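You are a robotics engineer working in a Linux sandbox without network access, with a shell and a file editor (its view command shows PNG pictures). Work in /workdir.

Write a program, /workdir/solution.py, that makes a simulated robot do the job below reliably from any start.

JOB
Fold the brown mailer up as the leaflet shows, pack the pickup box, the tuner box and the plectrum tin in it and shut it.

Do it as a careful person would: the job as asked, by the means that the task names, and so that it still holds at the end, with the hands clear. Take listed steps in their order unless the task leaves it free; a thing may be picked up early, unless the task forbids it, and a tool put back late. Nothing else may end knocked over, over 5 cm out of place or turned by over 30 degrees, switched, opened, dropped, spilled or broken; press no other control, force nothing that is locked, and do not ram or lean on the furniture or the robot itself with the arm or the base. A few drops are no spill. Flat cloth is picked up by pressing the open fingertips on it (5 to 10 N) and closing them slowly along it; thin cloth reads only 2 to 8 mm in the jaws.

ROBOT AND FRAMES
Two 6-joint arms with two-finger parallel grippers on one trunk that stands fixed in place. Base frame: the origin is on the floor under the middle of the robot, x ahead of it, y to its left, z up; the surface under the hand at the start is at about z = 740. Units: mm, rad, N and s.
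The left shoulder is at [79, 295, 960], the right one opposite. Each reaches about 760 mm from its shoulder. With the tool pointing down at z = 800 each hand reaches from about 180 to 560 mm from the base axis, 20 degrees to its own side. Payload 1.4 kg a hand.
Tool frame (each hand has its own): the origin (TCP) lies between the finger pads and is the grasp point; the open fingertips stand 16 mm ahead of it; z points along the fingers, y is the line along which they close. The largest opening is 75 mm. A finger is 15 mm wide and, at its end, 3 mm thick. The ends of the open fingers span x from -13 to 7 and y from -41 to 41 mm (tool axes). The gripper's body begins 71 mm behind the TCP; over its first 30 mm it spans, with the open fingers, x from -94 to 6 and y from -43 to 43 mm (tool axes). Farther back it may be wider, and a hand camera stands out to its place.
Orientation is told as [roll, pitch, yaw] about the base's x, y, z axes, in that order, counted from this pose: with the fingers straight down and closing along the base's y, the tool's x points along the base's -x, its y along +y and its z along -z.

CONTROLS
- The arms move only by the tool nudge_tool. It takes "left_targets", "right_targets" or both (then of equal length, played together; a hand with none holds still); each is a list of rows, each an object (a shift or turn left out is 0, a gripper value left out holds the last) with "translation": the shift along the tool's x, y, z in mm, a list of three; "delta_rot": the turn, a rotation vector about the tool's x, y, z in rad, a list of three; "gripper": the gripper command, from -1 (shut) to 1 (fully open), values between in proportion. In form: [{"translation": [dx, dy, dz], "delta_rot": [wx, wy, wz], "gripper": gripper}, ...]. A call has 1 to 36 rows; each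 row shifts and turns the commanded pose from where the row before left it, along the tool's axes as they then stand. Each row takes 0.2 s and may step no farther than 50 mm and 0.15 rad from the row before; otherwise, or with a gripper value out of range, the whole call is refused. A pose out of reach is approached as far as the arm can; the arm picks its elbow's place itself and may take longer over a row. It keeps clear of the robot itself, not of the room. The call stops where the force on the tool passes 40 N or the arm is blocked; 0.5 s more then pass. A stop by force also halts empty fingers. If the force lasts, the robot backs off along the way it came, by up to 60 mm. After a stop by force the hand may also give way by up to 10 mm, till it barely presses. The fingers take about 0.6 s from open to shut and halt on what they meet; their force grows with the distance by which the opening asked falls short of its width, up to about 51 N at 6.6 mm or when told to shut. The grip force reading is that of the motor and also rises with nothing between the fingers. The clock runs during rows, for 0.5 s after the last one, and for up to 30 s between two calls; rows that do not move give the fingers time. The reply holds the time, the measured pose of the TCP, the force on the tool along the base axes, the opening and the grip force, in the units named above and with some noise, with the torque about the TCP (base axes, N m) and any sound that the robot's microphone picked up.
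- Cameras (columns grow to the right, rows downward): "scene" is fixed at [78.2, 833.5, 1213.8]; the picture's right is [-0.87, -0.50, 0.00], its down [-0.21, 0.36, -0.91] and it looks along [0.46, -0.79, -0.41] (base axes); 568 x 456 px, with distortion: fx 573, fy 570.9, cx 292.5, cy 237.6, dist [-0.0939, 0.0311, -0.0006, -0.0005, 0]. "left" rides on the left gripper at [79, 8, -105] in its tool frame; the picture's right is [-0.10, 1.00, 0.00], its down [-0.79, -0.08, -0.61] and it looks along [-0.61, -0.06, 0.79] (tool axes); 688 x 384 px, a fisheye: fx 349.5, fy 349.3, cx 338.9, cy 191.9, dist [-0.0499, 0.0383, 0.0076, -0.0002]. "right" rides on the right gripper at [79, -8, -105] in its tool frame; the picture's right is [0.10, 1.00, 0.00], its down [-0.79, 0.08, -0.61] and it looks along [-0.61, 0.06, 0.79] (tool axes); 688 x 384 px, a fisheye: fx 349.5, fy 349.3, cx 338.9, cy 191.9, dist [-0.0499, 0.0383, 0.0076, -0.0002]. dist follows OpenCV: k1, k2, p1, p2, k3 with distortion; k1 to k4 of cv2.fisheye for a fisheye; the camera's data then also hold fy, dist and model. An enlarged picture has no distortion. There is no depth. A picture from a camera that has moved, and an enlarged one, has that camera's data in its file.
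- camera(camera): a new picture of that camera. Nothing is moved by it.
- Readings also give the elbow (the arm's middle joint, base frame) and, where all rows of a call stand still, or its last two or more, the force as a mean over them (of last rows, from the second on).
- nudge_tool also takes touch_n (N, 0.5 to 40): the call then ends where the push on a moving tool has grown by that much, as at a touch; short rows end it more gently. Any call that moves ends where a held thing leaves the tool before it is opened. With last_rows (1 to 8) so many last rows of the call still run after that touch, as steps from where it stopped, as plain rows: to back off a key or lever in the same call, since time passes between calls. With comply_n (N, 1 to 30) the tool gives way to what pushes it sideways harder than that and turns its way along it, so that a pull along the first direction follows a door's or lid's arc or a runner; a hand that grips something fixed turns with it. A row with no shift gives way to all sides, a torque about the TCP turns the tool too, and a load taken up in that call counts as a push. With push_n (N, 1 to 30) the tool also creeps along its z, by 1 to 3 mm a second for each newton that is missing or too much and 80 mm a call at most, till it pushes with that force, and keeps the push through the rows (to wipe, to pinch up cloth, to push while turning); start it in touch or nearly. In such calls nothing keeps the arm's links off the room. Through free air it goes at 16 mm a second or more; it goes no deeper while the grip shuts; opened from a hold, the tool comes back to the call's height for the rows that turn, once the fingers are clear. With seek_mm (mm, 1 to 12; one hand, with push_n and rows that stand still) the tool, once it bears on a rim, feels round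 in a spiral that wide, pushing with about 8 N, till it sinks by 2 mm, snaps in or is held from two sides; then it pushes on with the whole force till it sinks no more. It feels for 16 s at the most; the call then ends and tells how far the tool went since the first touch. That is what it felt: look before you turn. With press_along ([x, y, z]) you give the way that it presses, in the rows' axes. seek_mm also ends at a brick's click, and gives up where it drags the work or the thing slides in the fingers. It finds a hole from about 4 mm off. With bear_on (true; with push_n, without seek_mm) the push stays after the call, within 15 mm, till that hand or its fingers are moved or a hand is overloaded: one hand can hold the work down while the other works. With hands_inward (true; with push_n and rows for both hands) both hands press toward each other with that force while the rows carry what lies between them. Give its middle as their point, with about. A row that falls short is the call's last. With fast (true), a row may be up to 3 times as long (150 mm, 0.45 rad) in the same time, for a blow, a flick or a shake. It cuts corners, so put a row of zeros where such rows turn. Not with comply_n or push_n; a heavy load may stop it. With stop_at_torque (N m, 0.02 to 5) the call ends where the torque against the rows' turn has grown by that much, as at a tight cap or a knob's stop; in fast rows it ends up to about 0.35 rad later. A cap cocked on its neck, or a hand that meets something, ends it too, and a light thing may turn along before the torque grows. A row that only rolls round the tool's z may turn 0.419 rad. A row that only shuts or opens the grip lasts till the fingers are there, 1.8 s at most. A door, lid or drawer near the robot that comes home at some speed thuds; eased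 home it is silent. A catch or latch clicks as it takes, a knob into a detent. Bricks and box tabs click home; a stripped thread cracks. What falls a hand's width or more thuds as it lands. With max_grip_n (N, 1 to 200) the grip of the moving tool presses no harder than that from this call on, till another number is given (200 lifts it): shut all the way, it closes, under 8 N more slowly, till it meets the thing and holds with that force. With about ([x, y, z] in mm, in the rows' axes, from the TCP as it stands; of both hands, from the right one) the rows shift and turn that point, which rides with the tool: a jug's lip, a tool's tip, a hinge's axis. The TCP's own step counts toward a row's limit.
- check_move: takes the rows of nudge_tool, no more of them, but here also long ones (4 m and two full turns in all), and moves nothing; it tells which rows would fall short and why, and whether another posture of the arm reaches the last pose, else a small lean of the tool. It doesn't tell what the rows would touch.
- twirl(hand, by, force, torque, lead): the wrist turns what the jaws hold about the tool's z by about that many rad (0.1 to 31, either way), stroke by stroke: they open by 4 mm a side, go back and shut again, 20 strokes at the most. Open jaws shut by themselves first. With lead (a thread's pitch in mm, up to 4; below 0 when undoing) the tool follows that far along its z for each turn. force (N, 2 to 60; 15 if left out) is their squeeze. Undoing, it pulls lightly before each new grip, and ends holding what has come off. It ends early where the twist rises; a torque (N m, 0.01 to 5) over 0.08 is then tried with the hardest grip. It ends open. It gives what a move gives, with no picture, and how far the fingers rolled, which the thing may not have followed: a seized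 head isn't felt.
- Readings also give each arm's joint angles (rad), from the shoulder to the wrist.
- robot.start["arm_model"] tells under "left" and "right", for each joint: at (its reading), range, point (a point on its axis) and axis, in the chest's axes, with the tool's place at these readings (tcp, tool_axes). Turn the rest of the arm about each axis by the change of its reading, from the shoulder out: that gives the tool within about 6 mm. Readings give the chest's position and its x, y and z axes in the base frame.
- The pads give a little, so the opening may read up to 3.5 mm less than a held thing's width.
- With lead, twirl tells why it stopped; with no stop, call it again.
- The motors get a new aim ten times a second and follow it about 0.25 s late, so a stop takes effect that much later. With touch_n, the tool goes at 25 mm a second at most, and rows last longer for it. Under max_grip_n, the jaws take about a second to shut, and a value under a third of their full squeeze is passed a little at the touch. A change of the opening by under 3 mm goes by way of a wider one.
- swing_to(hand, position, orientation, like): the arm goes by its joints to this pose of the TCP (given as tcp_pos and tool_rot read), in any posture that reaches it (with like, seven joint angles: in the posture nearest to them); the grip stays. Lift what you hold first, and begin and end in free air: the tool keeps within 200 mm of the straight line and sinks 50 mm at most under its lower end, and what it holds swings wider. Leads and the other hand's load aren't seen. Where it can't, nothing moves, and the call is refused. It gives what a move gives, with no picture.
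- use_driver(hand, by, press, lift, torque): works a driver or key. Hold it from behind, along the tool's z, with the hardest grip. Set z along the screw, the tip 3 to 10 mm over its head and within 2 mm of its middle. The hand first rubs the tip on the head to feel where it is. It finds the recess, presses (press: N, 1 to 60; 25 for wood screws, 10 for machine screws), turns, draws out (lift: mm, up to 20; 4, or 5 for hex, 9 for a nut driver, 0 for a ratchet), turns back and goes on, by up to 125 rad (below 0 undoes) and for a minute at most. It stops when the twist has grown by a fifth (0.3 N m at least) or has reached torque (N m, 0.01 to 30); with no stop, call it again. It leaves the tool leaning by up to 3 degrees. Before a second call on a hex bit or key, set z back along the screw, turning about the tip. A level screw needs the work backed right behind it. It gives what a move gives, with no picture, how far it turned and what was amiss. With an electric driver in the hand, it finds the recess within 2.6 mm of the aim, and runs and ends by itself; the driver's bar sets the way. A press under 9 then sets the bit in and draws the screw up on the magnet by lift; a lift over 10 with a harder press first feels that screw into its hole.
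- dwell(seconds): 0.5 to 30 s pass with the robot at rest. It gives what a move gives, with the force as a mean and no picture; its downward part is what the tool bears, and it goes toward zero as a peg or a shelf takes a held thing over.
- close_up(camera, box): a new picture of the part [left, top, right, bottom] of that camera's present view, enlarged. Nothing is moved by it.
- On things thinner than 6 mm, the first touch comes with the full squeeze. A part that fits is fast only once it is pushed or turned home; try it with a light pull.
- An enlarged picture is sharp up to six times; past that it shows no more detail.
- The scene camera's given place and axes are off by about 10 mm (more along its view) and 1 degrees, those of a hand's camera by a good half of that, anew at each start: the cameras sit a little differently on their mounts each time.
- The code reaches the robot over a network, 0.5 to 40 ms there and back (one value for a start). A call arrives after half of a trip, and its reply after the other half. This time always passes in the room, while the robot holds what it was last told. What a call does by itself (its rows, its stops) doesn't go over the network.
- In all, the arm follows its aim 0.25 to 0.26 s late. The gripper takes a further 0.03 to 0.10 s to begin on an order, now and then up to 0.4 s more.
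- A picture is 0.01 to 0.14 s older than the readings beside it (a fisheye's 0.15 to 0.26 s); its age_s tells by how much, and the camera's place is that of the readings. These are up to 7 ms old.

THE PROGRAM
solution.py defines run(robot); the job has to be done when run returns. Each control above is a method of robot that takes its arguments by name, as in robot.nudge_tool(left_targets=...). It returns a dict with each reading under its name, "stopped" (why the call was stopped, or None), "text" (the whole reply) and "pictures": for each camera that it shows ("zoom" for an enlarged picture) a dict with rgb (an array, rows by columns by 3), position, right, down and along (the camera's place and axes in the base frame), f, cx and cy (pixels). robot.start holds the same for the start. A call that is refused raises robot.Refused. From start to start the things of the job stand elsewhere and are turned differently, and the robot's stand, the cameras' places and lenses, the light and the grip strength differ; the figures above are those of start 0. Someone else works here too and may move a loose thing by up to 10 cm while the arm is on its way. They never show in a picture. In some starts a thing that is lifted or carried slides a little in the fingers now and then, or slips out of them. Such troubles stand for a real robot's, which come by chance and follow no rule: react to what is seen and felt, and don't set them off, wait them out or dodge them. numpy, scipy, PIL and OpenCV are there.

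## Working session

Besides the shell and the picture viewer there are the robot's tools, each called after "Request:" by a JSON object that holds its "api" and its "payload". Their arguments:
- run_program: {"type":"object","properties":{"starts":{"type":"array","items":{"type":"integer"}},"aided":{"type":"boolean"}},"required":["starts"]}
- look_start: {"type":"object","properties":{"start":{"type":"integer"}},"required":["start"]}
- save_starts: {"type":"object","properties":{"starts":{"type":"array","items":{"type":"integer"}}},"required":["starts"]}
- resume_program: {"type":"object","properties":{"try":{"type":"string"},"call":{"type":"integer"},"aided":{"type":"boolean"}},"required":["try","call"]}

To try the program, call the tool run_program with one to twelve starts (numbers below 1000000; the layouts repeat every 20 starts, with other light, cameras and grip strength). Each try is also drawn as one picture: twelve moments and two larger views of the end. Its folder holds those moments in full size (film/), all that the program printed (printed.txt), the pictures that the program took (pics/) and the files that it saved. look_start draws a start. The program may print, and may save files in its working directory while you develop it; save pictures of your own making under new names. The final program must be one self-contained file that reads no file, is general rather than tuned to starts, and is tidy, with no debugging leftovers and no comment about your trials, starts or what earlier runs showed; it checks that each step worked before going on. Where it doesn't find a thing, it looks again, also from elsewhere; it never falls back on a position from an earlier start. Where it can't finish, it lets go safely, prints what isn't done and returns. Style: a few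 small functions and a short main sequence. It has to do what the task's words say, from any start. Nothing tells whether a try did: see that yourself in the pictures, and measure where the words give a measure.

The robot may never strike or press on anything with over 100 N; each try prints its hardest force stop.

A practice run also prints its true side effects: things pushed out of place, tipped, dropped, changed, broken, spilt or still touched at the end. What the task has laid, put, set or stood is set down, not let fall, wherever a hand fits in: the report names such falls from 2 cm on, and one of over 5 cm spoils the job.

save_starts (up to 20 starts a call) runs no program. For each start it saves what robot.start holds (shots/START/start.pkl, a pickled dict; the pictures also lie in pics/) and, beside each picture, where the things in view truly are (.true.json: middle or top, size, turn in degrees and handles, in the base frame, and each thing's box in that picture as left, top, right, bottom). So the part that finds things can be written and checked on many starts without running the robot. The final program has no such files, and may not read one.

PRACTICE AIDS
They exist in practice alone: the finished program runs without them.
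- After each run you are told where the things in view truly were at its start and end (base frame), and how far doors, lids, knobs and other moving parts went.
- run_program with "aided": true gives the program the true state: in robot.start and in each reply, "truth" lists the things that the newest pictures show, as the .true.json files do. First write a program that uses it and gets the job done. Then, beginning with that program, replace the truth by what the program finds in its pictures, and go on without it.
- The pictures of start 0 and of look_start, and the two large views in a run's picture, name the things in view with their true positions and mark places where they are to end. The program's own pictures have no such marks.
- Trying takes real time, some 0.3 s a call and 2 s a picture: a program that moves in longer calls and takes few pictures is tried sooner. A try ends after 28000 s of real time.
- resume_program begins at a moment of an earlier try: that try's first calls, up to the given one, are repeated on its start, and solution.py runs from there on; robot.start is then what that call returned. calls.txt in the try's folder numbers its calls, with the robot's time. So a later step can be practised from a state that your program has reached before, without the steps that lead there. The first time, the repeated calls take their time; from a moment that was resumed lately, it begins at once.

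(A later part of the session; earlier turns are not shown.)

View /tmp/all0.png

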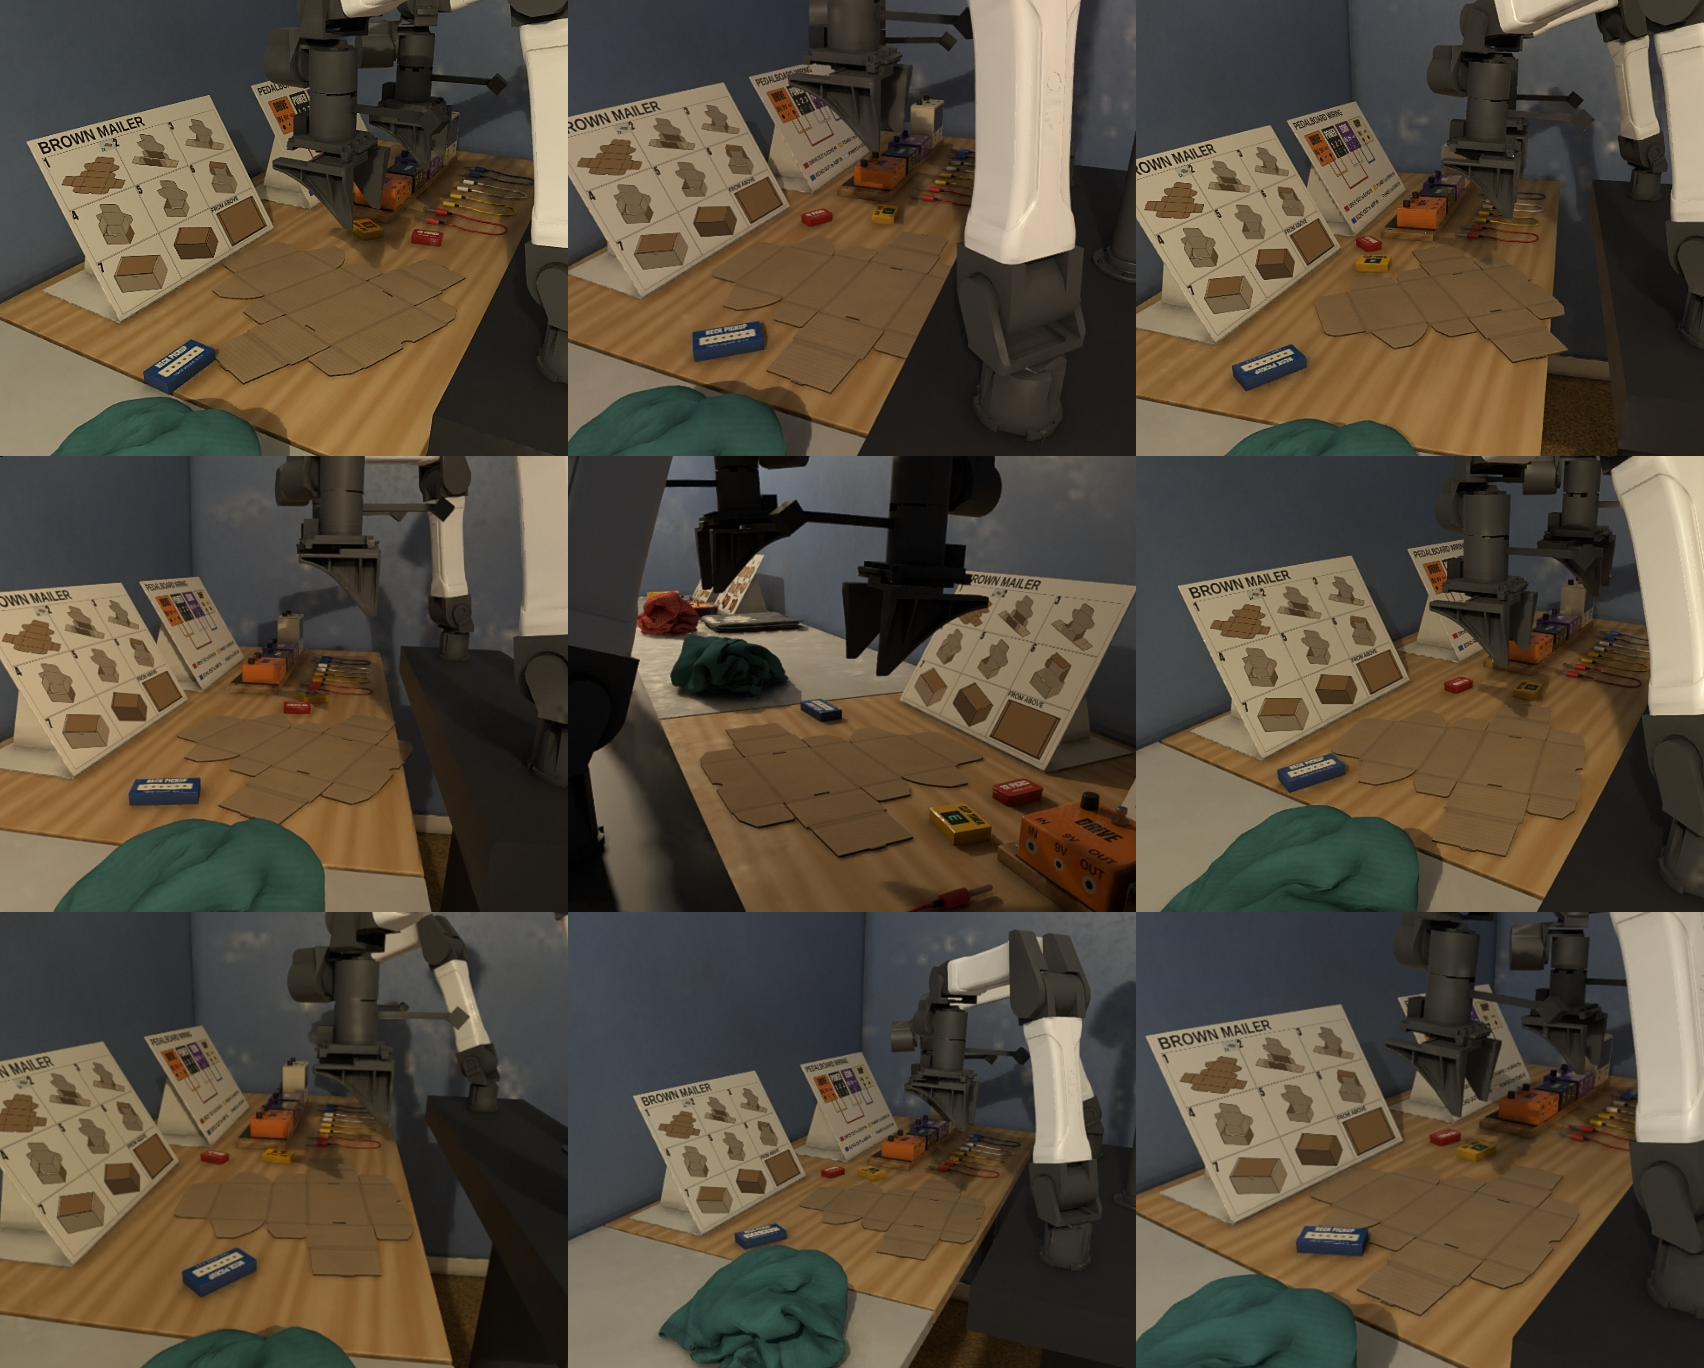

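View /tmp/all1.png

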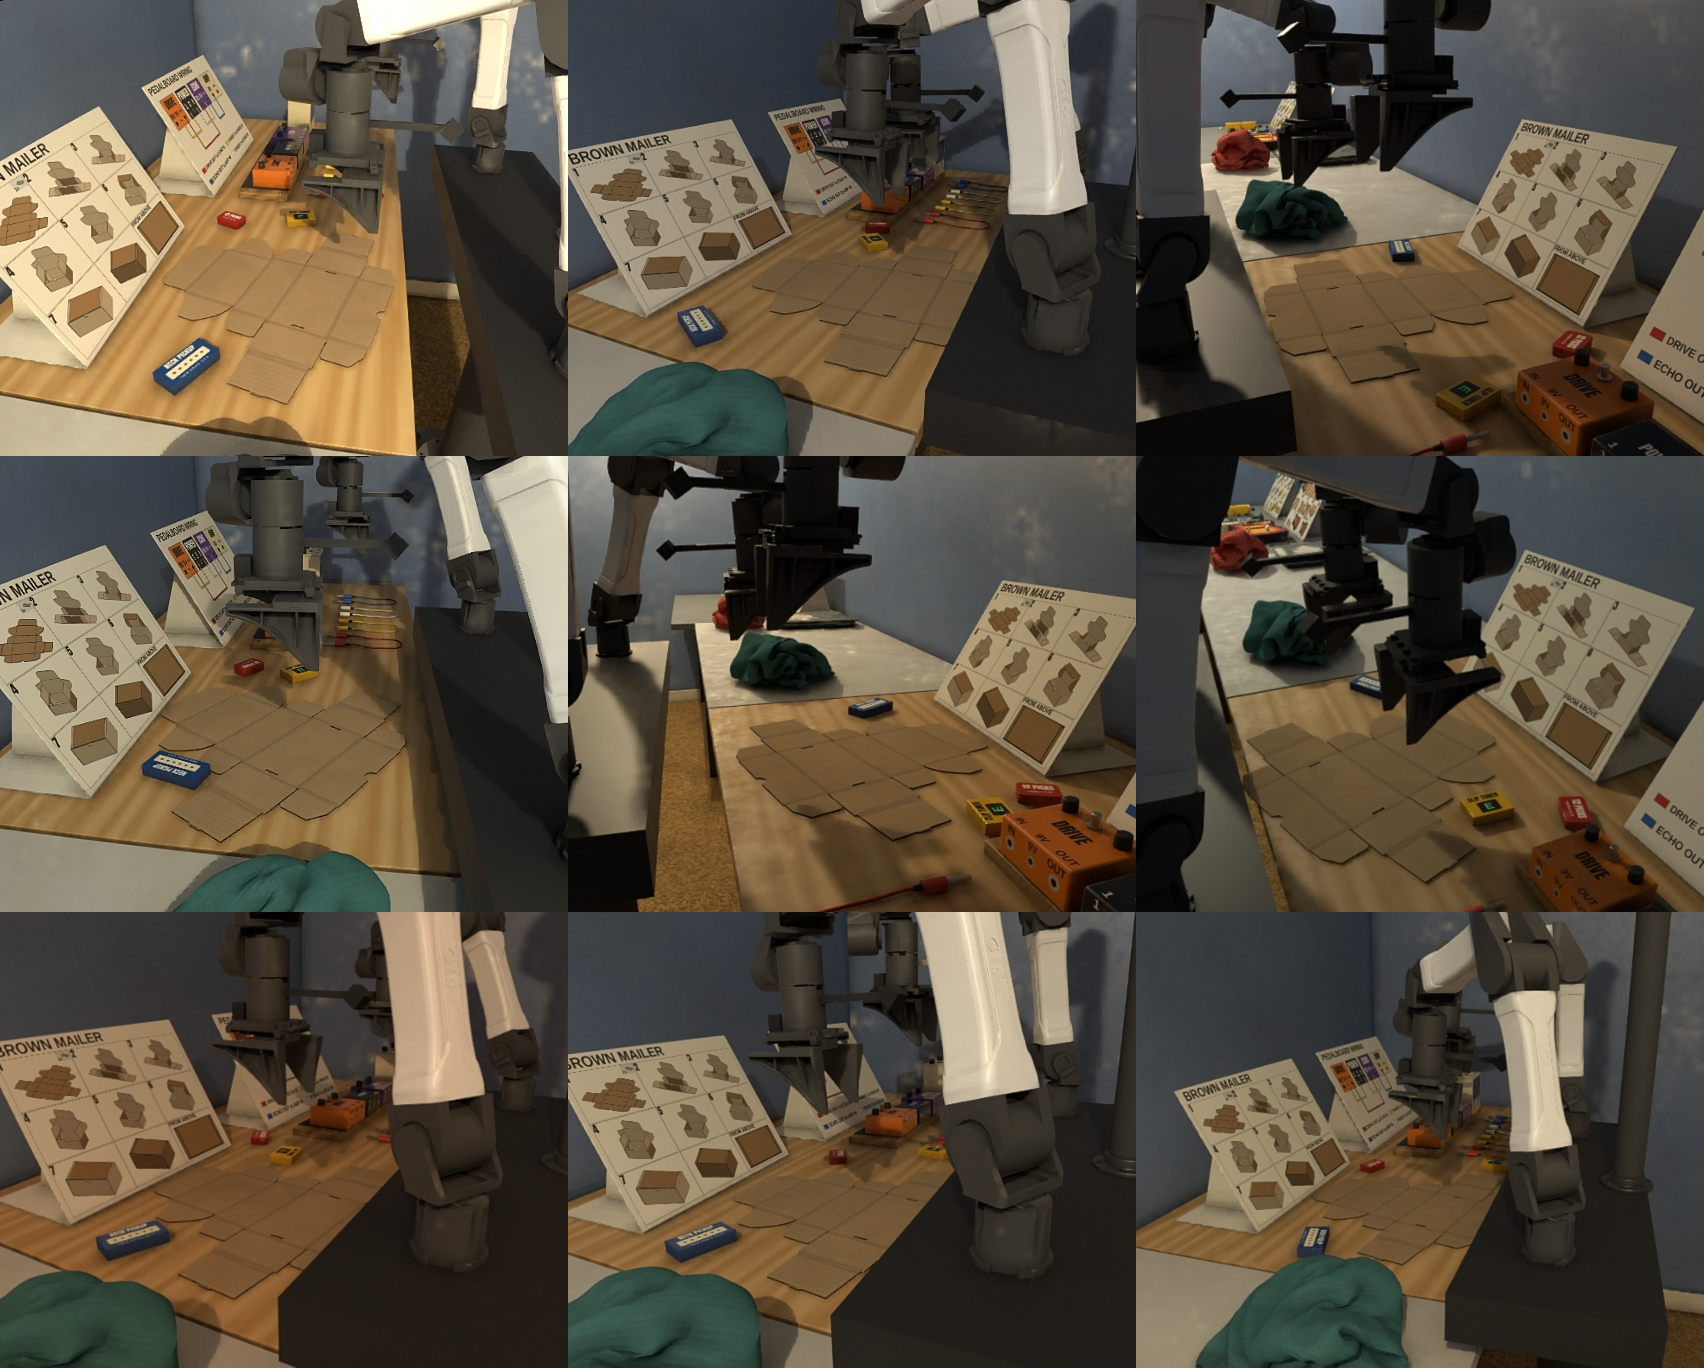

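```bash
cd /workdir; cat > /tmp/a.py <<'EOF'
import json,pickle,numpy as np,collections
acc=collections.defaultdict(lambda:collections.defaultdict(list))
for s in range(20):
    T={}
    for c in ['scene','left','right']:
        for t in json.load(open(f'shots/{s}/pics/000_{c}.true.json'))['things']:
            T[t['name']]=t
    m=T['brown mailer']
    a=np.array(T['brown mailer left outer wall']['centre'])-np.array(T['brown mailer right outer wall']['centre']) if 'brown mailer left outer wall' in T and 'brown mailer right outer wall' in T else None
    if a is None: continue
    v=a/np.linalg.norm(a); u=np.array([v[1],-v[0],0]); R=np.array([u,v,[0,0,1]])
    c=np.array(m['centre']);c[2]=740
    for n,t in T.items():
        if n.startswith('brown'):
            for k in ['centre','pivot','top']:
                if k in t: acc[n][k].append(R@(np.array(t[k])-c))
            if 'handles' in t: acc[n]['h'].append(R@(np.array(t['handles'][0])-c))
            if 'axis' in t: acc[n]['axis'].append(R@np.array(t['axis']))
            if 'shut_open' in t: acc[n]['so'].append(t['shut_open'])
np.set_printoptions(precision=1,suppress=True)
for n in sorted(acc):
    print(n,{k:np.mean(v,0) for k,v in acc[n].items()},len(list(acc[n].values())[0]))
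EOF
python3 /tmp/a.py; python3 -c "import mujoco" ; pip list 2>/dev/null
```

```text
brown mailer {'centre': array([0., 0., 1.])} 14
brown mailer back wall {'centre': array([85.6, -0.3,  1. ]), 'pivot': array([51.3, -0.1,  1. ]), 'axis': array([-0., -1.,  0.]), 'so': array([90.,  0.])} 10
brown mailer front wall {'centre': array([-85.3,   0.1,   1. ]), 'pivot': array([-51.6,   0. ,   1. ]), 'axis': array([-0.,  1.,  0.]), 'so': array([90.,  0.])} 12
brown mailer inside {'top': array([ 3.9, -0.1,  3. ])} 14
brown mailer left back ear {'centre': array([ 84. , 107.5,   1. ]), 'pivot': array([86.3, 84.6,  1. ]), 'h': array([ 80.4, 124.2,   1. ]), 'axis': array([1., 0., 0.]), 'so': array([90.,  0.])} 9
brown mailer left front ear {'centre': array([-84.3, 107.5,   1. ]), 'pivot': array([-86.3,  84.9,   1. ]), 'h': array([-80.2, 124.2,   1. ]), 'axis': array([1., 0., 0.]), 'so': array([90.,  0.])} 14
brown mailer left inner wall {'centre': array([ -0.1, 196.1,   1. ]), 'pivot': array([ -0., 163.,   1.]), 'h': array([ -0.1, 222. ,   1. ]), 'axis': array([1., 0., 0.]), 'so': array([90.,  0.])} 11
brown mailer left lid wing {'centre': array([168.3, 102.1,   1. ]), 'pivot': array([167.5,  77.4,   1. ]), 'h': array([178.2, 127.9,   1. ]), 'axis': array([1., 0., 0.]), 'so': array([90.,  0.])} 1
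brown mailer left outer wall {'centre': array([ -0.1, 122.4,   1. ]), 'pivot': array([-0.1, 88.1,  1. ]), 'axis': array([1., 0., 0.]), 'so': array([90.,  0.])} 14
brown mailer left wall top {'centre': array([ -0.1, 159.9,   1. ]), 'pivot': array([ -0.2, 155.9,   1. ]), 'axis': array([1., 0., 0.]), 'so': array([90.,  0.])} 13
brown mailer right back ear {'centre': array([  84. , -107.8,    1. ]), 'pivot': array([ 86.2, -85. ,   1. ]), 'h': array([  80.1, -124.3,    1. ]), 'axis': array([-1., -0.,  0.]), 'so': array([90.,  0.])} 8
brown mailer right front ear {'centre': array([ -84.1, -107.9,    1. ]), 'pivot': array([-86.4, -85. ,   1. ]), 'h': array([ -80.4, -124.5,    1. ]), 'axis': array([-1., -0.,  0.]), 'so': array([90.,  0.])} 12
brown mailer right inner wall {'centre': array([  -0.2, -196.4,    1. ]), 'pivot': array([  -0.1, -163.1,    1. ]), 'h': array([  -0.2, -222.3,    1. ]), 'axis': array([-1., -0.,  0.]), 'so': array([90.,  0.])} 12
brown mailer right lid wing {'centre': array([ 168.6, -102.4,    1. ]), 'pivot': array([167.6, -77.6,   1. ]), 'h': array([ 178.2, -128.3,    1. ]), 'axis': array([-1., -0.,  0.]), 'so': array([90.,  0.])} 2
brown mailer right outer wall {'centre': array([  -0.1, -122.6,    1. ]), 'pivot': array([ -0.2, -88.5,   1. ]), 'axis': array([-1., -0.,  0.]), 'so': array([90.,  0.])} 14
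brown mailer right wall top {'centre': array([  -0.2, -160.1,    1. ]), 'pivot': array([  -0.2, -156.4,    1. ]), 'axis': array([-1., -0.,  0.]), 'so': array([90.,  0.])} 13
```

```bash
cd /workdir; mkdir -p dev; cat > solution.py <<'EOF'
import numpy as np, time
from PIL import Image
from scipy.spatial.transform import Rotation as Rot
R0=np.diag([-1.,1,-1])
def rot(r,h): return Rot.from_euler('xyz',r[h+'_tool_rot']).as_matrix()@R0
def show(r,h='left'): print(r['time_s'],r[h+'_tcp_pos'],r[h+'_tool_rot'],r[h+'_ft_force'],r['stopped'],list(r['pictures']), len(r.get('truth',[])))
def run(robot):
    r=robot.start; show(r)
    print(r['truth'] if not isinstance(r['truth'],list) else r['truth'][:2])
    r=robot.nudge_tool(left_targets=[{"translation":[0,0,0]}]); print(r['text']); show(r)
    for i in range(3):
        r=robot.nudge_tool(left_targets=[{"translation":[0,0,0]}]); show(r)
    for d in [[0,0,-40],[0,0,-40],[0,0,40],[0,0,40],[-40,0,0],[-40,0,0],[40,0,0],[40,0,0],[0,40,0],[0,-40,0],[0,0,2],[0,0,2],[0,0,2],[0,0,2],[0,0,-2],[0,0,-2],[0,0,-2],[0,0,-2],[2,0,0],[2,0,0],[2,0,0],[2,0,0],[-2,0,0],[-2,0,0],[-2,0,0],[-2,0,0]]:
        r=robot.nudge_tool(left_targets=[{"translation":d}]); print(d,end=' ');show(r)
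    r=robot.nudge_tool(left_targets=[{"translation":[0,-10,-25],"delta_rot":[0,0.1,0]}]*5,right_targets=[{"translation":[0,-30,0],"delta_rot":[0,0,0.3]}]*5); show(r)
    r=robot.camera(camera='left'); print(r['text'], r.keys())
    print([t['name'] for t in r['truth']])
    r=robot.camera(camera='scene')
    print([t['name'] for t in r['truth']])
    r=robot.close_up(camera='left',box=[200,50,500,300]); print({k:v for k,v in r['pictures']['zoom'].items() if k!='rgb'})
    print([t['name'] for t in r['truth']])
    r=robot.check_move(left_targets=[{"translation":[0,0,900]}]); print(r)
EOF
```

```text
(no output)
```

Request:
{"api": "run_program", "payload": {"starts": [0], "aided": true}}

```text
start 0: the program crashed; ended at 22 s after 31 calls; force stops 0; side effects: none; picture: runs/003_start0/film.png
truly, at the start (base frame, mm): brown mailer middle [378.0, 131.0, 741.0], turned -112.0 degrees; pickup box middle [510.0, 378.0, 749.0], turned -94.0 degrees; brown mailer inside top [382.0, 129.0, 743.0], turned -112.0 degrees; tuner box middle [480.0, -163.0, 748.0], turned -37.0 degrees; plectrum tin middle [357.0, -183.0, 748.0], turned -171.0 degrees; brown mailer right inner wall middle [304.0, -51.0, 741.0], turned to -0.0 degrees (shut 90.0, open 0.0); brown mailer left front ear middle [341.0, 262.0, 741.0], turned to -0.0 degrees (shut 90.0, open 0.0); brown mailer right wall top middle [318.0, -17.0, 741.0], turned to -0.0 degrees (shut 90.0, open 0.0); brown mailer front wall middle [299.0, 163.0, 741.0], turned to 0.0 degrees (shut 90.0, open 0.0); brown mailer right outer wall middle [332.0, 17.0, 741.0], turned to 0.0 degrees (shut 90.0, open 0.0); brown mailer left outer wall middle [425.0, 244.0, 741.0], turned to -0.0 degrees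 (shut 90.0, open 0.0); brown mailer right back ear middle [415.0, -1.0, 741.0], turned to 0.0 degrees (shut 90.0, open 0.0); brown mailer left wall top middle [439.0, 279.0, 741.0], turned to -0.0 degrees (shut 90.0, open 0.0); brown mailer right front ear middle [260.0, 63.0, 741.0], turned to -0.0 degrees (shut 90.0, open 0.0); brown mailer left inner wall middle [453.0, 312.0, 741.0], turned to -0.0 degrees (shut 90.0, open 0.0); brown mailer left back ear middle [497.0, 198.0, 741.0], turned to 0.0 degrees (shut 90.0, open 0.0)
truly, at the end (base frame, mm): brown mailer middle [378.0, 131.0, 741.0], turned -112.0 degrees; pickup box middle [510.0, 378.0, 749.0], turned -94.0 degrees; brown mailer inside top [382.0, 129.0, 743.0], turned -112.0 degrees; tuner box middle [480.0, -163.0, 748.0], turned -37.0 degrees; plectrum tin middle [357.0, -183.0, 748.0], turned -171.0 degrees; brown mailer left front ear middle [341.0, 262.0, 741.0], turned to -0.0 degrees (shut 90.0, open 0.0); brown mailer right inner wall middle [304.0, -51.0, 741.0], turned to -0.0 degrees (shut 90.0, open 0.0); brown mailer front wall middle [299.0, 163.0, 741.0], turned to 0.0 degrees (shut 90.0, open 0.0); brown mailer right wall top middle [318.0, -17.0, 741.0], turned to -0.0 degrees (shut 90.0, open 0.0); brown mailer left outer wall middle [425.0, 244.0, 741.0], turned to -0.0 degrees (shut 90.0, open 0.0); brown mailer right outer wall middle [332.0, 17.0, 741.0], turned to 0.0 degrees (shut 90.0, open 0.0); brown mailer right back ear middle [415.0, -1.0, 741.0], turned to 0.0 degrees (shut 90.0, open 0.0); brown mailer left wall top middle [439.0, 279.0, 741.0], turned to -0.0 degrees (shut 90.0, open 0.0); brown mailer left inner wall middle [453.0, 312.0, 741.0], turned to -0.0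 degrees (shut 90.0, open 0.0); brown mailer right front ear middle [260.0, 63.0, 741.0], turned to -0.0 degrees (shut 90.0, open 0.0); brown mailer left back ear middle [497.0, 198.0, 741.0], turned to 0.0 degrees (shut 90.0, open 0.0)
truly, parts that move: brown mailer right inner wall turns from 90 (shut) to 0 (open) degrees: -0 at the start, -0 to -0 on the way, -0 at the end; brown mailer left front ear turns from 90 (shut) to 0 (open) degrees: -0 at the start, -0 to -0 on the way, -0 at the end; brown mailer right wall top turns from 90 (shut) to 0 (open) degrees: -0 at the start, -0 to -0 on the way, -0 at the end; brown mailer front wall turns from 90 (shut) to 0 (open) degrees: 0 at the start, 0 to 0 on the way, 0 at the end; brown mailer right outer wall turns from 90 (shut) to 0 (open) degrees: 0 at the start, 0 to 0 on the way, 0 at the end; brown mailer left outer wall turns from 90 (shut) to 0 (open) degrees: -0 at the start, -0 to -0 on the way, -0 at the end; brown mailer right back ear turns from 90 (shut) to 0 (open) degrees: 0 at the start, 0 to 0 on the way, 0 at the end; brown mailer left wall top turns from 90 (shut) to 0 (open) degrees: -0 at the start, -0 to -0 on the way, -0 at the end
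 16
[-40, 0, 0] 7.3 [411.7, 211.5, 945.7] [0.0, 0.0, 0.0] [-4.9, 0.4, -0.9] None [] 16
[40, 0, 0] 8.0 [373.7, 211.8, 944.7] [0.0, 0.002, 0.0] [3.7, -0.7, 0.5] None [] 16
[40, 0, 0] 8.7 [333.4, 210.9, 945.4] [0.0, 0.0, 0.0] [3.2, -0.5, 0.7] None [] 16
[0, 40, 0] 9.4 [331.8, 252.0, 945.2] [0.002, 0.004, 0.002] [1.5, -0.2, -0.1] None [] 16
[0, -40, 0] 10.2 [330.9, 212.1, 946.6] [-0.002, -0.002, -0.002] [-2.8, 1.4, -1.7] None [] 16
[0, 0, 2] 10.9 [331.8, 212.1, 945.3] [-0.002, -0.005, 0.0] [0.7, 0.4, 0.8] None [] 16
[0, 0, 2] 11.6 [332.1, 212.1, 943.3] [-0.002, -0.003, 0.0] [0.0, 0.6, 1.1] None [] 16
[0, 0, 2] 12.4 [330.6, 211.9, 940.2] [0.0, 0.002, -0.002] [-3.2, 1.0, -1.1] None [] 16
[0, 0, 2] 13.1 [332.1, 211.8, 938.8] [-0.002, -0.002, 0.0] [-0.1, -1.2, -0.3] None [] 16
[0, 0, -2] 13.9 [331.6, 211.9, 938.9] [0.0, 0.0, 0.0] [-2.4, 0.8, -0.1] None [] 16
[0, 0, -2] 14.6 [331.2, 212.3, 940.4] [0.0, 0.004, 0.0] [-0.3, -0.5, -0.3] None [] 16
[0, 0, -2] 15.3 [331.2, 212.5, 942.1] [0.0, 0.004, 0.0] [-0.3, 0.3, -0.5] None [] 16
[0, 0, -2] 16.0 [331.5, 212.8, 943.8] [0.0, 0.004, 0.0] [-0.7, 0.4, -0.1] None [] 16
[2, 0, 0] 16.7 [331.4, 212.2, 944.1] [0.0, 0.004, 0.0] [-0.4, 0.7, 0.5] None [] 16
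[2, 0, 0] 17.5 [329.1, 212.2, 944.5] [0.0, 0.002, 0.0] [-0.1, -1.2, 0.4] None [] 16
[2, 0, 0] 18.2 [327.0, 212.1, 944.9] [0.0, 0.004, 0.0] [0.4, 0.4, 0.3] None [] 16
[2, 0, 0] 18.9 [325.2, 212.6, 944.7] [0.0, 0.004, 0.0] [1.2, 0.4, 0.8] None [] 16
[-2, 0, 0] 19.6 [325.4, 212.6, 944.6] [0.0, 0.004, 0.0] [-0.3, 0.9, -0.1] None [] 16
[-2, 0, 0] 20.3 [326.7, 212.7, 944.5] [0.0, 0.002, 0.001] [-1.7, 0.4, -0.4] None [] 16
[-2, 0, 0] 21.1 [329.1, 212.1, 945.1] [0.0, 0.0, 0.0] [0.7, -0.6, 1.0] None [] 16
[-2, 0, 0] 21.8 [331.3, 212.6, 945.5] [-0.002, 0.0, 0.002] [-1.4, 0.9, -0.4] None [] 16
Traceback (most recent call last):
  File "solution.py", line 15, in run
    r=robot.nudge_tool(left_targets=[{"translation":[0,-10,-25],"delta_rot":[0,0.1,0]}]*5,right_targets=[{"translation":[0,-30,0],"delta_rot":[0,0,0.3]}]*5); show(r)
Refused: row 1 steps farther than a row can; nothing moved
```

```bash
cd /workdir; head -c 4500 runs/003_start0/printed.txt; ls runs/003_start0/pics
```

```text
0.0 [332.4, 212.7, 951.5] [0.0, 0.002, 0.0] [0.0, 0.1, -0.6] None ['scene', 'right', 'left'] 16
[{'name': 'brown mailer', 'centre': [378.0, 131.0, 741.0], 'size': [176.0, 103.0, 3.0], 'yaw': -112.0, 'tilt': 0, 'foot_top_z': [740.0, 743.0]}, {'name': 'pickup box', 'centre': [510.0, 378.0, 749.0], 'size': [90.0, 44.0, 18.0], 'yaw': -94.0, 'tilt': 0, 'foot_top_z': [740.0, 758.0]}]
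time_s: 0.8
left_tcp_pos: [332.5, 212.7, 951.5]
left_tool_rot: [0.0, 0.002, 0.0]
left_ft_force: [0.0, -0.3, -0.3]
left_mean force: [-0.18, 0.21, 0.38]
left_wrist_torque: [-0.01, 0.01, 0.0]
left_grip_width: 75.1
left_grasp_force: 0.0
left_joint angles: [0.269, 0.22, 0.0, 1.693, 1.23, 1.569, 0.271]
left_elbow: [133.9, 281.4, 1219.1]
right_tcp_pos: [326.5, -71.1, 951.1]
right_tool_rot: [-0.002, -0.002, 0.001]
right_ft_force: [0.2, -0.6, -0.1]
right_mean force: [0.18, -0.11, 0.0]
right_wrist_torque: [-0.03, 0.01, -0.01]
right_grip_width: 75.1
right_grasp_force: 0.1
right_joint angles: [0.637, 0.445, 0.0, 1.393, 1.304, 1.573, 0.635]
right_elbow: [166.6, -219.4, 1199.8]
left joints allow a turn about the tool's z of: [2.443, -1.745]
chest position: [-0.0, 0.1, 959.9]
chest axes: [[1.0, 0.0, 0.0], [0.0, 1.0, 0.0], [0.0, 0.0, 1.0]]
0.8 [332.5, 212.7, 951.5] [0.0, 0.002, 0.0] [0.0, -0.3, -0.3] None [] 16
1.5 [332.5, 212.7, 951.5] [0.0, 0.002, 0.0] [-0.3, -0.1, 0.2] None [] 16
2.2 [332.5, 212.7, 951.5] [0.0, 0.002, 0.0] [-0.7, -0.4, -0.6] None [] 16
3.0 [332.5, 212.7, 951.5] [0.0, 0.002, 0.0] [-0.5, -0.3, 0.0] None [] 16
[0, 0, -40] 3.7 [331.9, 212.5, 990.6] [0.002, 0.007, 0.0] [-1.0, 0.5, -1.4] None [] 16
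[0, 0, -40] 4.4 [332.7, 211.9, 1027.4] [-0.002, 0.0, 0.0] [-3.0, 2.1, -2.4] None [] 16
[0, 0, 40] 5.1 [334.4, 211.8, 985.2] [0.0, 0.007, 0.002] [2.5, -0.1, 1.4] None [] 16
[0, 0, 40] 5.8 [331.8, 212.1, 946.2] [0.0, 0.002, 0.002] [1.8, -0.1, -0.1] None [] 16
[-40, 0, 0] 6.6 [371.4, 211.8, 945.2] [0.0, 0.002, 0.002] [-4.0, 0.4, -1.6] None [] 16
[-40, 0, 0] 7.3 [411.7, 211.5, 945.7] [0.0, 0.0, 0.0] [-4.9, 0.4, -0.9] None [] 16
[40, 0, 0] 8.0 [373.7, 211.8, 944.7] [0.0, 0.002, 0.0] [3.7, -0.7, 0.5] None [] 16
[40, 0, 0] 8.7 [333.4, 210.9, 945.4] [0.0, 0.0, 0.0] [3.2, -0.5, 0.7] None [] 16
[0, 40, 0] 9.4 [331.8, 252.0, 945.2] [0.002, 0.004, 0.002] [1.5, -0.2, -0.1] None [] 16
[0, -40, 0] 10.2 [330.9, 212.1, 946.6] [-0.002, -0.002, -0.002] [-2.8, 1.4, -1.7] None [] 16
[0, 0, 2] 10.9 [331.8, 212.1, 945.3] [-0.002, -0.005, 0.0] [0.7, 0.4, 0.8] None [] 16
[0, 0, 2] 11.6 [332.1, 212.1, 943.3] [-0.002, -0.003, 0.0] [0.0, 0.6, 1.1] None [] 16
[0, 0, 2] 12.4 [330.6, 211.9, 940.2] [0.0, 0.002, -0.002] [-3.2, 1.0, -1.1] None [] 16
[0, 0, 2] 13.1 [332.1, 211.8, 938.8] [-0.002, -0.002, 0.0] [-0.1, -1.2, -0.3] None [] 16
[0, 0, -2] 13.9 [331.6, 211.9, 938.9] [0.0, 0.0, 0.0] [-2.4, 0.8, -0.1] None [] 16
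[0, 0, -2] 14.6 [331.2, 212.3, 940.4] [0.0, 0.004, 0.0] [-0.3, -0.5, -0.3] None [] 16
[0, 0, -2] 15.3 [331.2, 212.5, 942.1] [0.0, 0.004, 0.0] [-0.3, 0.3, -0.5] None [] 16
[0, 0, -2] 16.0 [331.5, 212.8, 943.8] [0.0, 0.004, 0.0] [-0.7, 0.4, -0.1] None [] 16
[2, 0, 0] 16.7 [331.4, 212.2, 944.1] [0.0, 0.004, 0.0] [-0.4, 0.7, 0.5] None [] 16
[2, 0, 0] 17.5 [329.1, 212.2, 944.5] [0.0, 0.002, 0.0] [-0.1, -1.2, 0.4] None [] 16
[2, 0, 0] 18.2 [327.0, 212.1, 944.9] [0.0, 0.004, 0.0] [0.4, 0.4, 0.3] None [] 16
[2, 0, 0] 18.9 [325.2, 212.6, 944.7] [0.0, 0.004, 0.0] [1.2, 0.4, 0.8] None [] 16
[-2, 0, 0] 19.6 [325.4, 212.6, 944.6] [0.0, 0.004, 0.0] [-0.3, 0.9, -0.1] None [] 16
[-2, 0, 0] 20.3 [326.7, 212.7, 944.5] [0.0, 0.002, 0.001] [-1.7, 0.4, -0.4] None [] 16
[-2, 0, 0] 21.1 [329.1, 212.1, 945.1] [0.0, 0.0, 0.0] [0.7, -0.6, 1.0] None [] 16
[-2, 0, 0] 21.8 [331.3, 212.6, 945.5] [-0.002, 0.0, 0.002] [-1.4, 0.9, -0.4] None [] 16
Traceback (most recent call last):
  File "solution.py", line 15, in run
    r=robot.nudge_tool(left_targets=[{"translation":[0,-10,-25],"delta_rot":[0,0.1,0]}]*5,right_targets=[{"translation":[0,-30,0],"delta_rot":[0,0,0.3]}]*5); show(r)
Refused: row 1 steps farther than a row can; nothing moved
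000_left.json
000_left.png
000_right.json
000_right.png
000_scene.json
000_scene.png
```

```bash
cd /workdir; python3 -c "
import importlib
for m in ['mujoco','matplotlib','numba','torch','sklearn','skimage','trimesh']:
    try: print(m, importlib.import_module(m).__version__)
    except Exception as e: print(m,'no',e)
"; which gcc g++ cc; python3 --version
```

```text
mujoco 3.10.0
matplotlib no No module named 'matplotlib'
numba no No module named 'numba'
torch no No module named 'torch'
sklearn no No module named 'sklearn'
skimage no No module named 'skimage'
trimesh no No module named 'trimesh'
Python 3.13.15which: no gcc in (/usr/local/sbin:/usr/local/bin:/usr/sbin:/usr/bin:/sbin:/bin)
which: no g++ in (/usr/local/sbin:/usr/local/bin:/usr/sbin:/usr/bin:/sbin:/bin)
which: no cc in (/usr/local/sbin:/usr/local/bin:/usr/sbin:/usr/bin:/sbin:/bin)
```

```bash
cd /workdir; cat > dev/lib0.py <<'EOF'
import numpy as np, time, pickle, cv2
from PIL import Image
from scipy.spatial.transform import Rotation as Rot
np.set_printoptions(precision=1,suppress=True,linewidth=160)
R0=np.diag([-1.,1,-1])
def rz(d): return Rot.from_euler('z',d,degrees=True).as_matrix()
def ry(d): return Rot.from_euler('y',d,degrees=True).as_matrix()
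def rx(d): return Rot.from_euler('x',d,degrees=True).as_matrix()
class Bot:
    def __init__(s,robot):
        s.robot=robot; s.r=robot.start; s.n=0; s.log=[]
        s.cmd={h:s.pose(h) for h in ('left','right')}
        s.grip={h:s.r[h+'_grip_width']/37.5-1 for h in ('left','right')}
    def pose(s,h):
        return np.array(s.r[h+'_tcp_pos'],float),Rot.from_euler('xyz',s.r[h+'_tool_rot']).as_matrix()@R0
    def show(s,tag=''):
        r=s.r
        print(f"[{s.n}] {tag}",r['time_s'],*[f"| {h[0]} {s.pose(h)[0]} e{s.pose(h)[0]-s.cmd[h][0]} a{np.degrees(Rot.from_matrix(s.pose(h)[1]@s.cmd[h][1].T).as_rotvec())} F{np.array(r[h+'_ft_force'])} w{r[h+'_grip_width']}" for h in s.last],r['stopped'] or '', [l for l in r['text'].split('\n') if 'sound' in l or 'heard' in l] or '')
    def move(s,step=30,astep=0.12,hold=0,tag='',**kw):
        """left=[(p,R,grip_mm),...]"""
        hands=[h for h in ('left','right') if h in kw]
        W={h:kw.pop(h) for h in hands}
        rows={h:[] for h in hands}
        for i in range(max(len(w) for w in W.values())):
            seg={}
            n=1
            for h in hands:
                p0,Ra=s.cmd[h]
                w=W[h][i] if i<len(W[h]) else (None,None,None)
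                w=tuple(w)+(None,)*(3-len(w))
                p=p0 if w[0] is None else np.array(w[0],float); R=Ra if w[1] is None else w[1]
                g=s.grip[h] if w[2] is None else w[2]/37.5-1
                rv=Rot.from_matrix(Ra.T@R).as_rotvec()
                n=max(n,int(np.ceil(np.linalg.norm(p-p0)/step)),int(np.ceil(np.linalg.norm(rv)/astep)))
                seg[h]=(p0,Ra,p,R,rv,s.grip[h],g)
            for h in hands:
                p0,Ra,p,R,rv,g0,g=seg[h]
                for k in range(n):
                    Rk=Ra@Rot.from_rotvec(rv*k/n).as_matrix()
                    rows[h].append({'translation':(Rk.T@(p-p0)/n).tolist(),'delta_rot':(rv/n).tolist(),'gripper':float(np.clip(g0+(g-g0)*(k+1)/n,-1,1))})
                s.cmd[h]=(p,R); s.grip[h]=g
        for h in hands: rows[h]+=[{'translation':[0,0,0]}]*hold
        s.last=hands
        for i in range(0,len(rows[hands[0]]),36):
            s.r=s.robot.nudge_tool(**{h+'_targets':rows[h][i:i+36] for h in hands},**kw); s.n+=1
            s.log.append(('move',{k:v for k,v in s.r.items() if k not in('pictures','truth')},dict(s.cmd)))
            if s.r['stopped']:
                s.show(tag); print(s.r['text'].split('\n')[0:2])
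                for h in hands: s.cmd[h]=s.pose(h)
                return False
        s.show(tag)
        return True
    def pic(s,cam,box=None,name=None):
        r=s.robot.camera(camera=cam) if box is None else s.robot.close_up(camera=cam,box=[int(b) for b in box]); s.n+=1
        p=r['pictures'][cam if box is None else 'zoom']
        s.truth={t['name'].replace('brown mailer ',''):t for t in r.get('truth',[])}
        s.log.append(('pic',p,s.truth,{h:s.pose(h) for h in s.cmd}))
        if name: Image.fromarray(p['rgb']).save(name+'.png')
        return p
    def angles(s):
        print('   ',{k:t['now'] for k,t in s.truth.items() if 'now' in t}, [(t['centre'],t['yaw'],t['tilt']) for k,t in s.truth.items() if k=='brown mailer'])
    def save(s): pickle.dump(s.log,open('log.pkl','wb'))
EOF
cat > dev/e1.py <<'EOF'
def run(robot):
    b=Bot(robot)
    b.move(right=[([300,-330,1000],R0)])
    # camera straight down
    for i,(x,y,z) in enumerate([(380,130,1000),(450,100,950),(330,150,900),(400,230,880),(330,30,880),(530,70,880)]):
        R=rz(-22)@ry(30)@R0
        b.move(left=[([x-20,y,z],R)],hold=2)
        b.pic('left',name=f'top{i}'); b.angles()
        if i==0:
            b.pic('left',[144,0,544,384],name='topz')
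    for i,a in enumerate([0,-30,-60,-90,-120,40]):
        b.move(left=[([330,250,900],rz(a)@R0,75 if i%2==0 else 0)],hold=2)
        b.pic('scene',[150,20,450,300],name=f'g{i}')
    b.save()
EOF
cat dev/lib0.py dev/e1.py > solution.py
```

```text
(no output)
```

Request:
{"api": "run_program", "payload": {"starts": [0], "aided": true}}

```text
start 0: the program ran to its end; ended at 26 s after 26 calls; force stops 0; side effects: none; picture: runs/004_start0/film.png
truly, at the start (base frame, mm): brown mailer middle [378.0, 131.0, 741.0], turned -112.0 degrees; pickup box middle [510.0, 378.0, 749.0], turned -94.0 degrees; brown mailer inside top [382.0, 129.0, 743.0], turned -112.0 degrees; tuner box middle [480.0, -163.0, 748.0], turned -37.0 degrees; plectrum tin middle [357.0, -183.0, 748.0], turned -171.0 degrees; brown mailer right inner wall middle [304.0, -51.0, 741.0], turned to -0.0 degrees (shut 90.0, open 0.0); brown mailer left front ear middle [341.0, 262.0, 741.0], turned to -0.0 degrees (shut 90.0, open 0.0); brown mailer right wall top middle [318.0, -17.0, 741.0], turned to -0.0 degrees (shut 90.0, open 0.0); brown mailer front wall middle [299.0, 163.0, 741.0], turned to 0.0 degrees (shut 90.0, open 0.0); brown mailer right outer wall middle [332.0, 17.0, 741.0], turned to 0.0 degrees (shut 90.0, open 0.0); brown mailer left outer wall middle [425.0, 244.0, 741.0], turned to -0.0 degrees (shut 90.0, open 0.0); brown mailer right back ear middle [415.0, -1.0, 741.0], turned to 0.0 degrees (shut 90.0, open 0.0); brown mailer left wall top middle [439.0, 279.0, 741.0], turned to -0.0 degrees (shut 90.0, open 0.0); brown mailer right front ear middle [260.0, 63.0, 741.0], turned to -0.0 degrees (shut 90.0, open 0.0); brown mailer left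 inner wall middle [453.0, 312.0, 741.0], turned to -0.0 degrees (shut 90.0, open 0.0); brown mailer left back ear middle [497.0, 198.0, 741.0], turned to 0.0 degrees (shut 90.0, open 0.0)
truly, at the end (base frame, mm): brown mailer middle [378.0, 131.0, 741.0], turned -112.0 degrees; pickup box middle [510.0, 378.0, 749.0], turned -94.0 degrees; brown mailer inside top [382.0, 129.0, 743.0], turned -112.0 degrees; tuner box middle [480.0, -163.0, 748.0], turned -37.0 degrees; plectrum tin middle [357.0, -183.0, 748.0], turned -171.0 degrees; brown mailer left front ear middle [341.0, 262.0, 741.0], turned to -0.0 degrees (shut 90.0, open 0.0); brown mailer front wall middle [299.0, 163.0, 741.0], turned to 0.0 degrees (shut 90.0, open 0.0); brown mailer left outer wall middle [425.0, 244.0, 741.0], turned to -0.0 degrees (shut 90.0, open 0.0); brown mailer right front ear middle [260.0, 63.0, 741.0], turned to -0.0 degrees (shut 90.0, open 0.0); brown mailer left wall top middle [439.0, 279.0, 741.0], turned to -0.0 degrees (shut 90.0, open 0.0); brown mailer left inner wall middle [453.0, 312.0, 741.0], turned to -0.0 degrees (shut 90.0, open 0.0); red patch lead middle [284.0, -305.0, 743.0]; red plug middle [383.0, -335.0, 747.0], turned -90.0 degrees; red plug middle [383.0, -275.0, 747.0], turned -90.0 degrees; yellow plug middle [373.0, -395.0, 745.0], turned -90.0 degrees; yellow power lead middle [285.0, -425.0, 743.0]
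truly, parts that move: brown mailer right inner wall turns from 90 (shut) to 0 (open) degrees: -0 at the start, -0 to -0 on the way, -0 at the end; brown mailer left front ear turns from 90 (shut) to 0 (open) degrees: -0 at the start, -0 to -0 on the way, -0 at the end; brown mailer right wall top turns from 90 (shut) to 0 (open) degrees: -0 at the start, -0 to -0 on the way, -0 at the end; brown mailer front wall turns from 90 (shut) to 0 (open) degrees: 0 at the start, 0 to 0 on the way, 0 at the end; brown mailer right outer wall turns from 90 (shut) to 0 (open) degrees: 0 at the start, 0 to 0 on the way, 0 at the end; brown mailer left outer wall turns from 90 (shut) to 0 (open) degrees: -0 at the start, -0 to -0 on the way, -0 at the end; brown mailer right back ear turns from 90 (shut) to 0 (open) degrees: 0 at the start, 0 to 0 on the way, 0 at the end; brown mailer left wall top turns from 90 (shut) to 0 (open) degrees: -0 at the start, -0 to -0 on the way, -0 at the end
] w75.1  
    {'front wall': 0.0, 'left front ear': -0.0, 'left outer wall': -0.0, 'left wall top': -0.0, 'back wall': -0.0, 'right front ear': -0.0} [([378.0, 131.0, 741.0], -112.0, 0)]
[5]  5.2 | l [352.3 180.4 964.4] e[-77.7  80.4  14.4] a[ -3.9 -19.   13.7] F[ 3.7 -1.9  1. ] w75.1  
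    {'front wall': 0.0, 'left front ear': -0.0, 'left outer wall': -0.0, 'left wall top': -0.0, 'back wall': -0.0, 'left back ear': 0.0, 'right front ear': -0.0} [([378.0, 131.0, 741.0], -112.0, 0)]
[7]  7.3 | l [248.1 198.8 873.8] e[-61.9  48.8 -26.2] a[ -3.6 -18.9  13.4] F[0.9 0.3 0.1] w75.1  
    {'front wall': 0.0, 'left front ear': -0.0, 'right front ear': -0.0, 'left outer wall': -0.0, 'right outer wall': 0.0, 'left wall top': -0.0, 'right wall top': -0.0, 'back wall': -0.0, 'left inner wall': -0.0} [([378.0, 131.0, 741.0], -112.0, 0)]
[9]  9.3 | l [301.4 291.1 866.8] e[-78.6  61.1 -13.2] a[ -4.  -18.9  13.7] F[-1.3  0.1  0.4] w75.1  
    {'left front ear': -0.0, 'front wall': 0.0, 'left outer wall': -0.0, 'left wall top': -0.0, 'left inner wall': -0.0, 'left back ear': 0.0, 'right front ear': -0.0} [([378.0, 131.0, 741.0], -112.0, 0)]
[11]  12.1 | l [279.7  82.7 867.8] e[-30.3  52.7 -12.2] a[ -3.9 -19.2  13.5] F[-0.8 -0.1  0.2] w75.1  
    {'right front ear': -0.0, 'front wall': 0.0, 'right outer wall': 0.0, 'right wall top': -0.0, 'right inner wall': -0.0, 'right back ear': 0.0, 'back wall': -0.0, 'left front ear': -0.0, 'left outer wall': -0.0} [([378.0, 131.0, 741.0], -112.0, 0)]
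[13]  14.0 | l [413.4 146.9 910.9] e[-96.6  76.9  30.9] a[ -4.2 -19.1  13.8] F[ 5.4 -2.1  0.9] w75.1  
    {'back wall': -0.0, 'left back ear': 0.0, 'left outer wall': -0.0, 'front wall': 0.0, 'left wall top': -0.0, 'left front ear': -0.0, 'lid': -0.0, 'right back ear': 0.0, 'right outer wall': 0.0, 'left lid wing': 0.0, 'left inner wall': -0.0} [([378.0, 131.0, 741.0], -112.0, 0)]
[15]  16.4 | l [244.  252.8 865.9] e[-86.    2.8 -34.1] a[ -3.  -13.6   9.5] F[ 0.8 -0.4  0.1] w75.1  
[17]  17.8 | l [243.6 252.9 865.9] e[-86.4   2.9 -34.1] a[ -6.3 -12.8  39.1] F[ 0.5 -0.3  0.6] w60.1  
[19]  19.3 | l [244.2 252.8 865.6] e[-85.8   2.8 -34.4] a[-10.  -11.1  69. ] F[-0.2 -1.1 -0.5] w15.5  
[21]  20.7 | l [244.2 252.8 865.5] e[-85.8   2.8 -34.5] a[-13.6  -8.6  99. ] F[ 0.9 -0.5  0.7] w59.7  
[23]  22.1 | l [244.  252.5 865.4] e[-86.    2.5 -34.6] a[-16.8  -5.3 128.7] F[-0.2 -0.3  0.6] w14.8  
[25]  26.3 | l [242.1 254.8 864.9] e[-87.9   4.8 -35.1] a[-10.6 -10.3  76.7] F[-0.1  0.7 -0.1] w21.9
```

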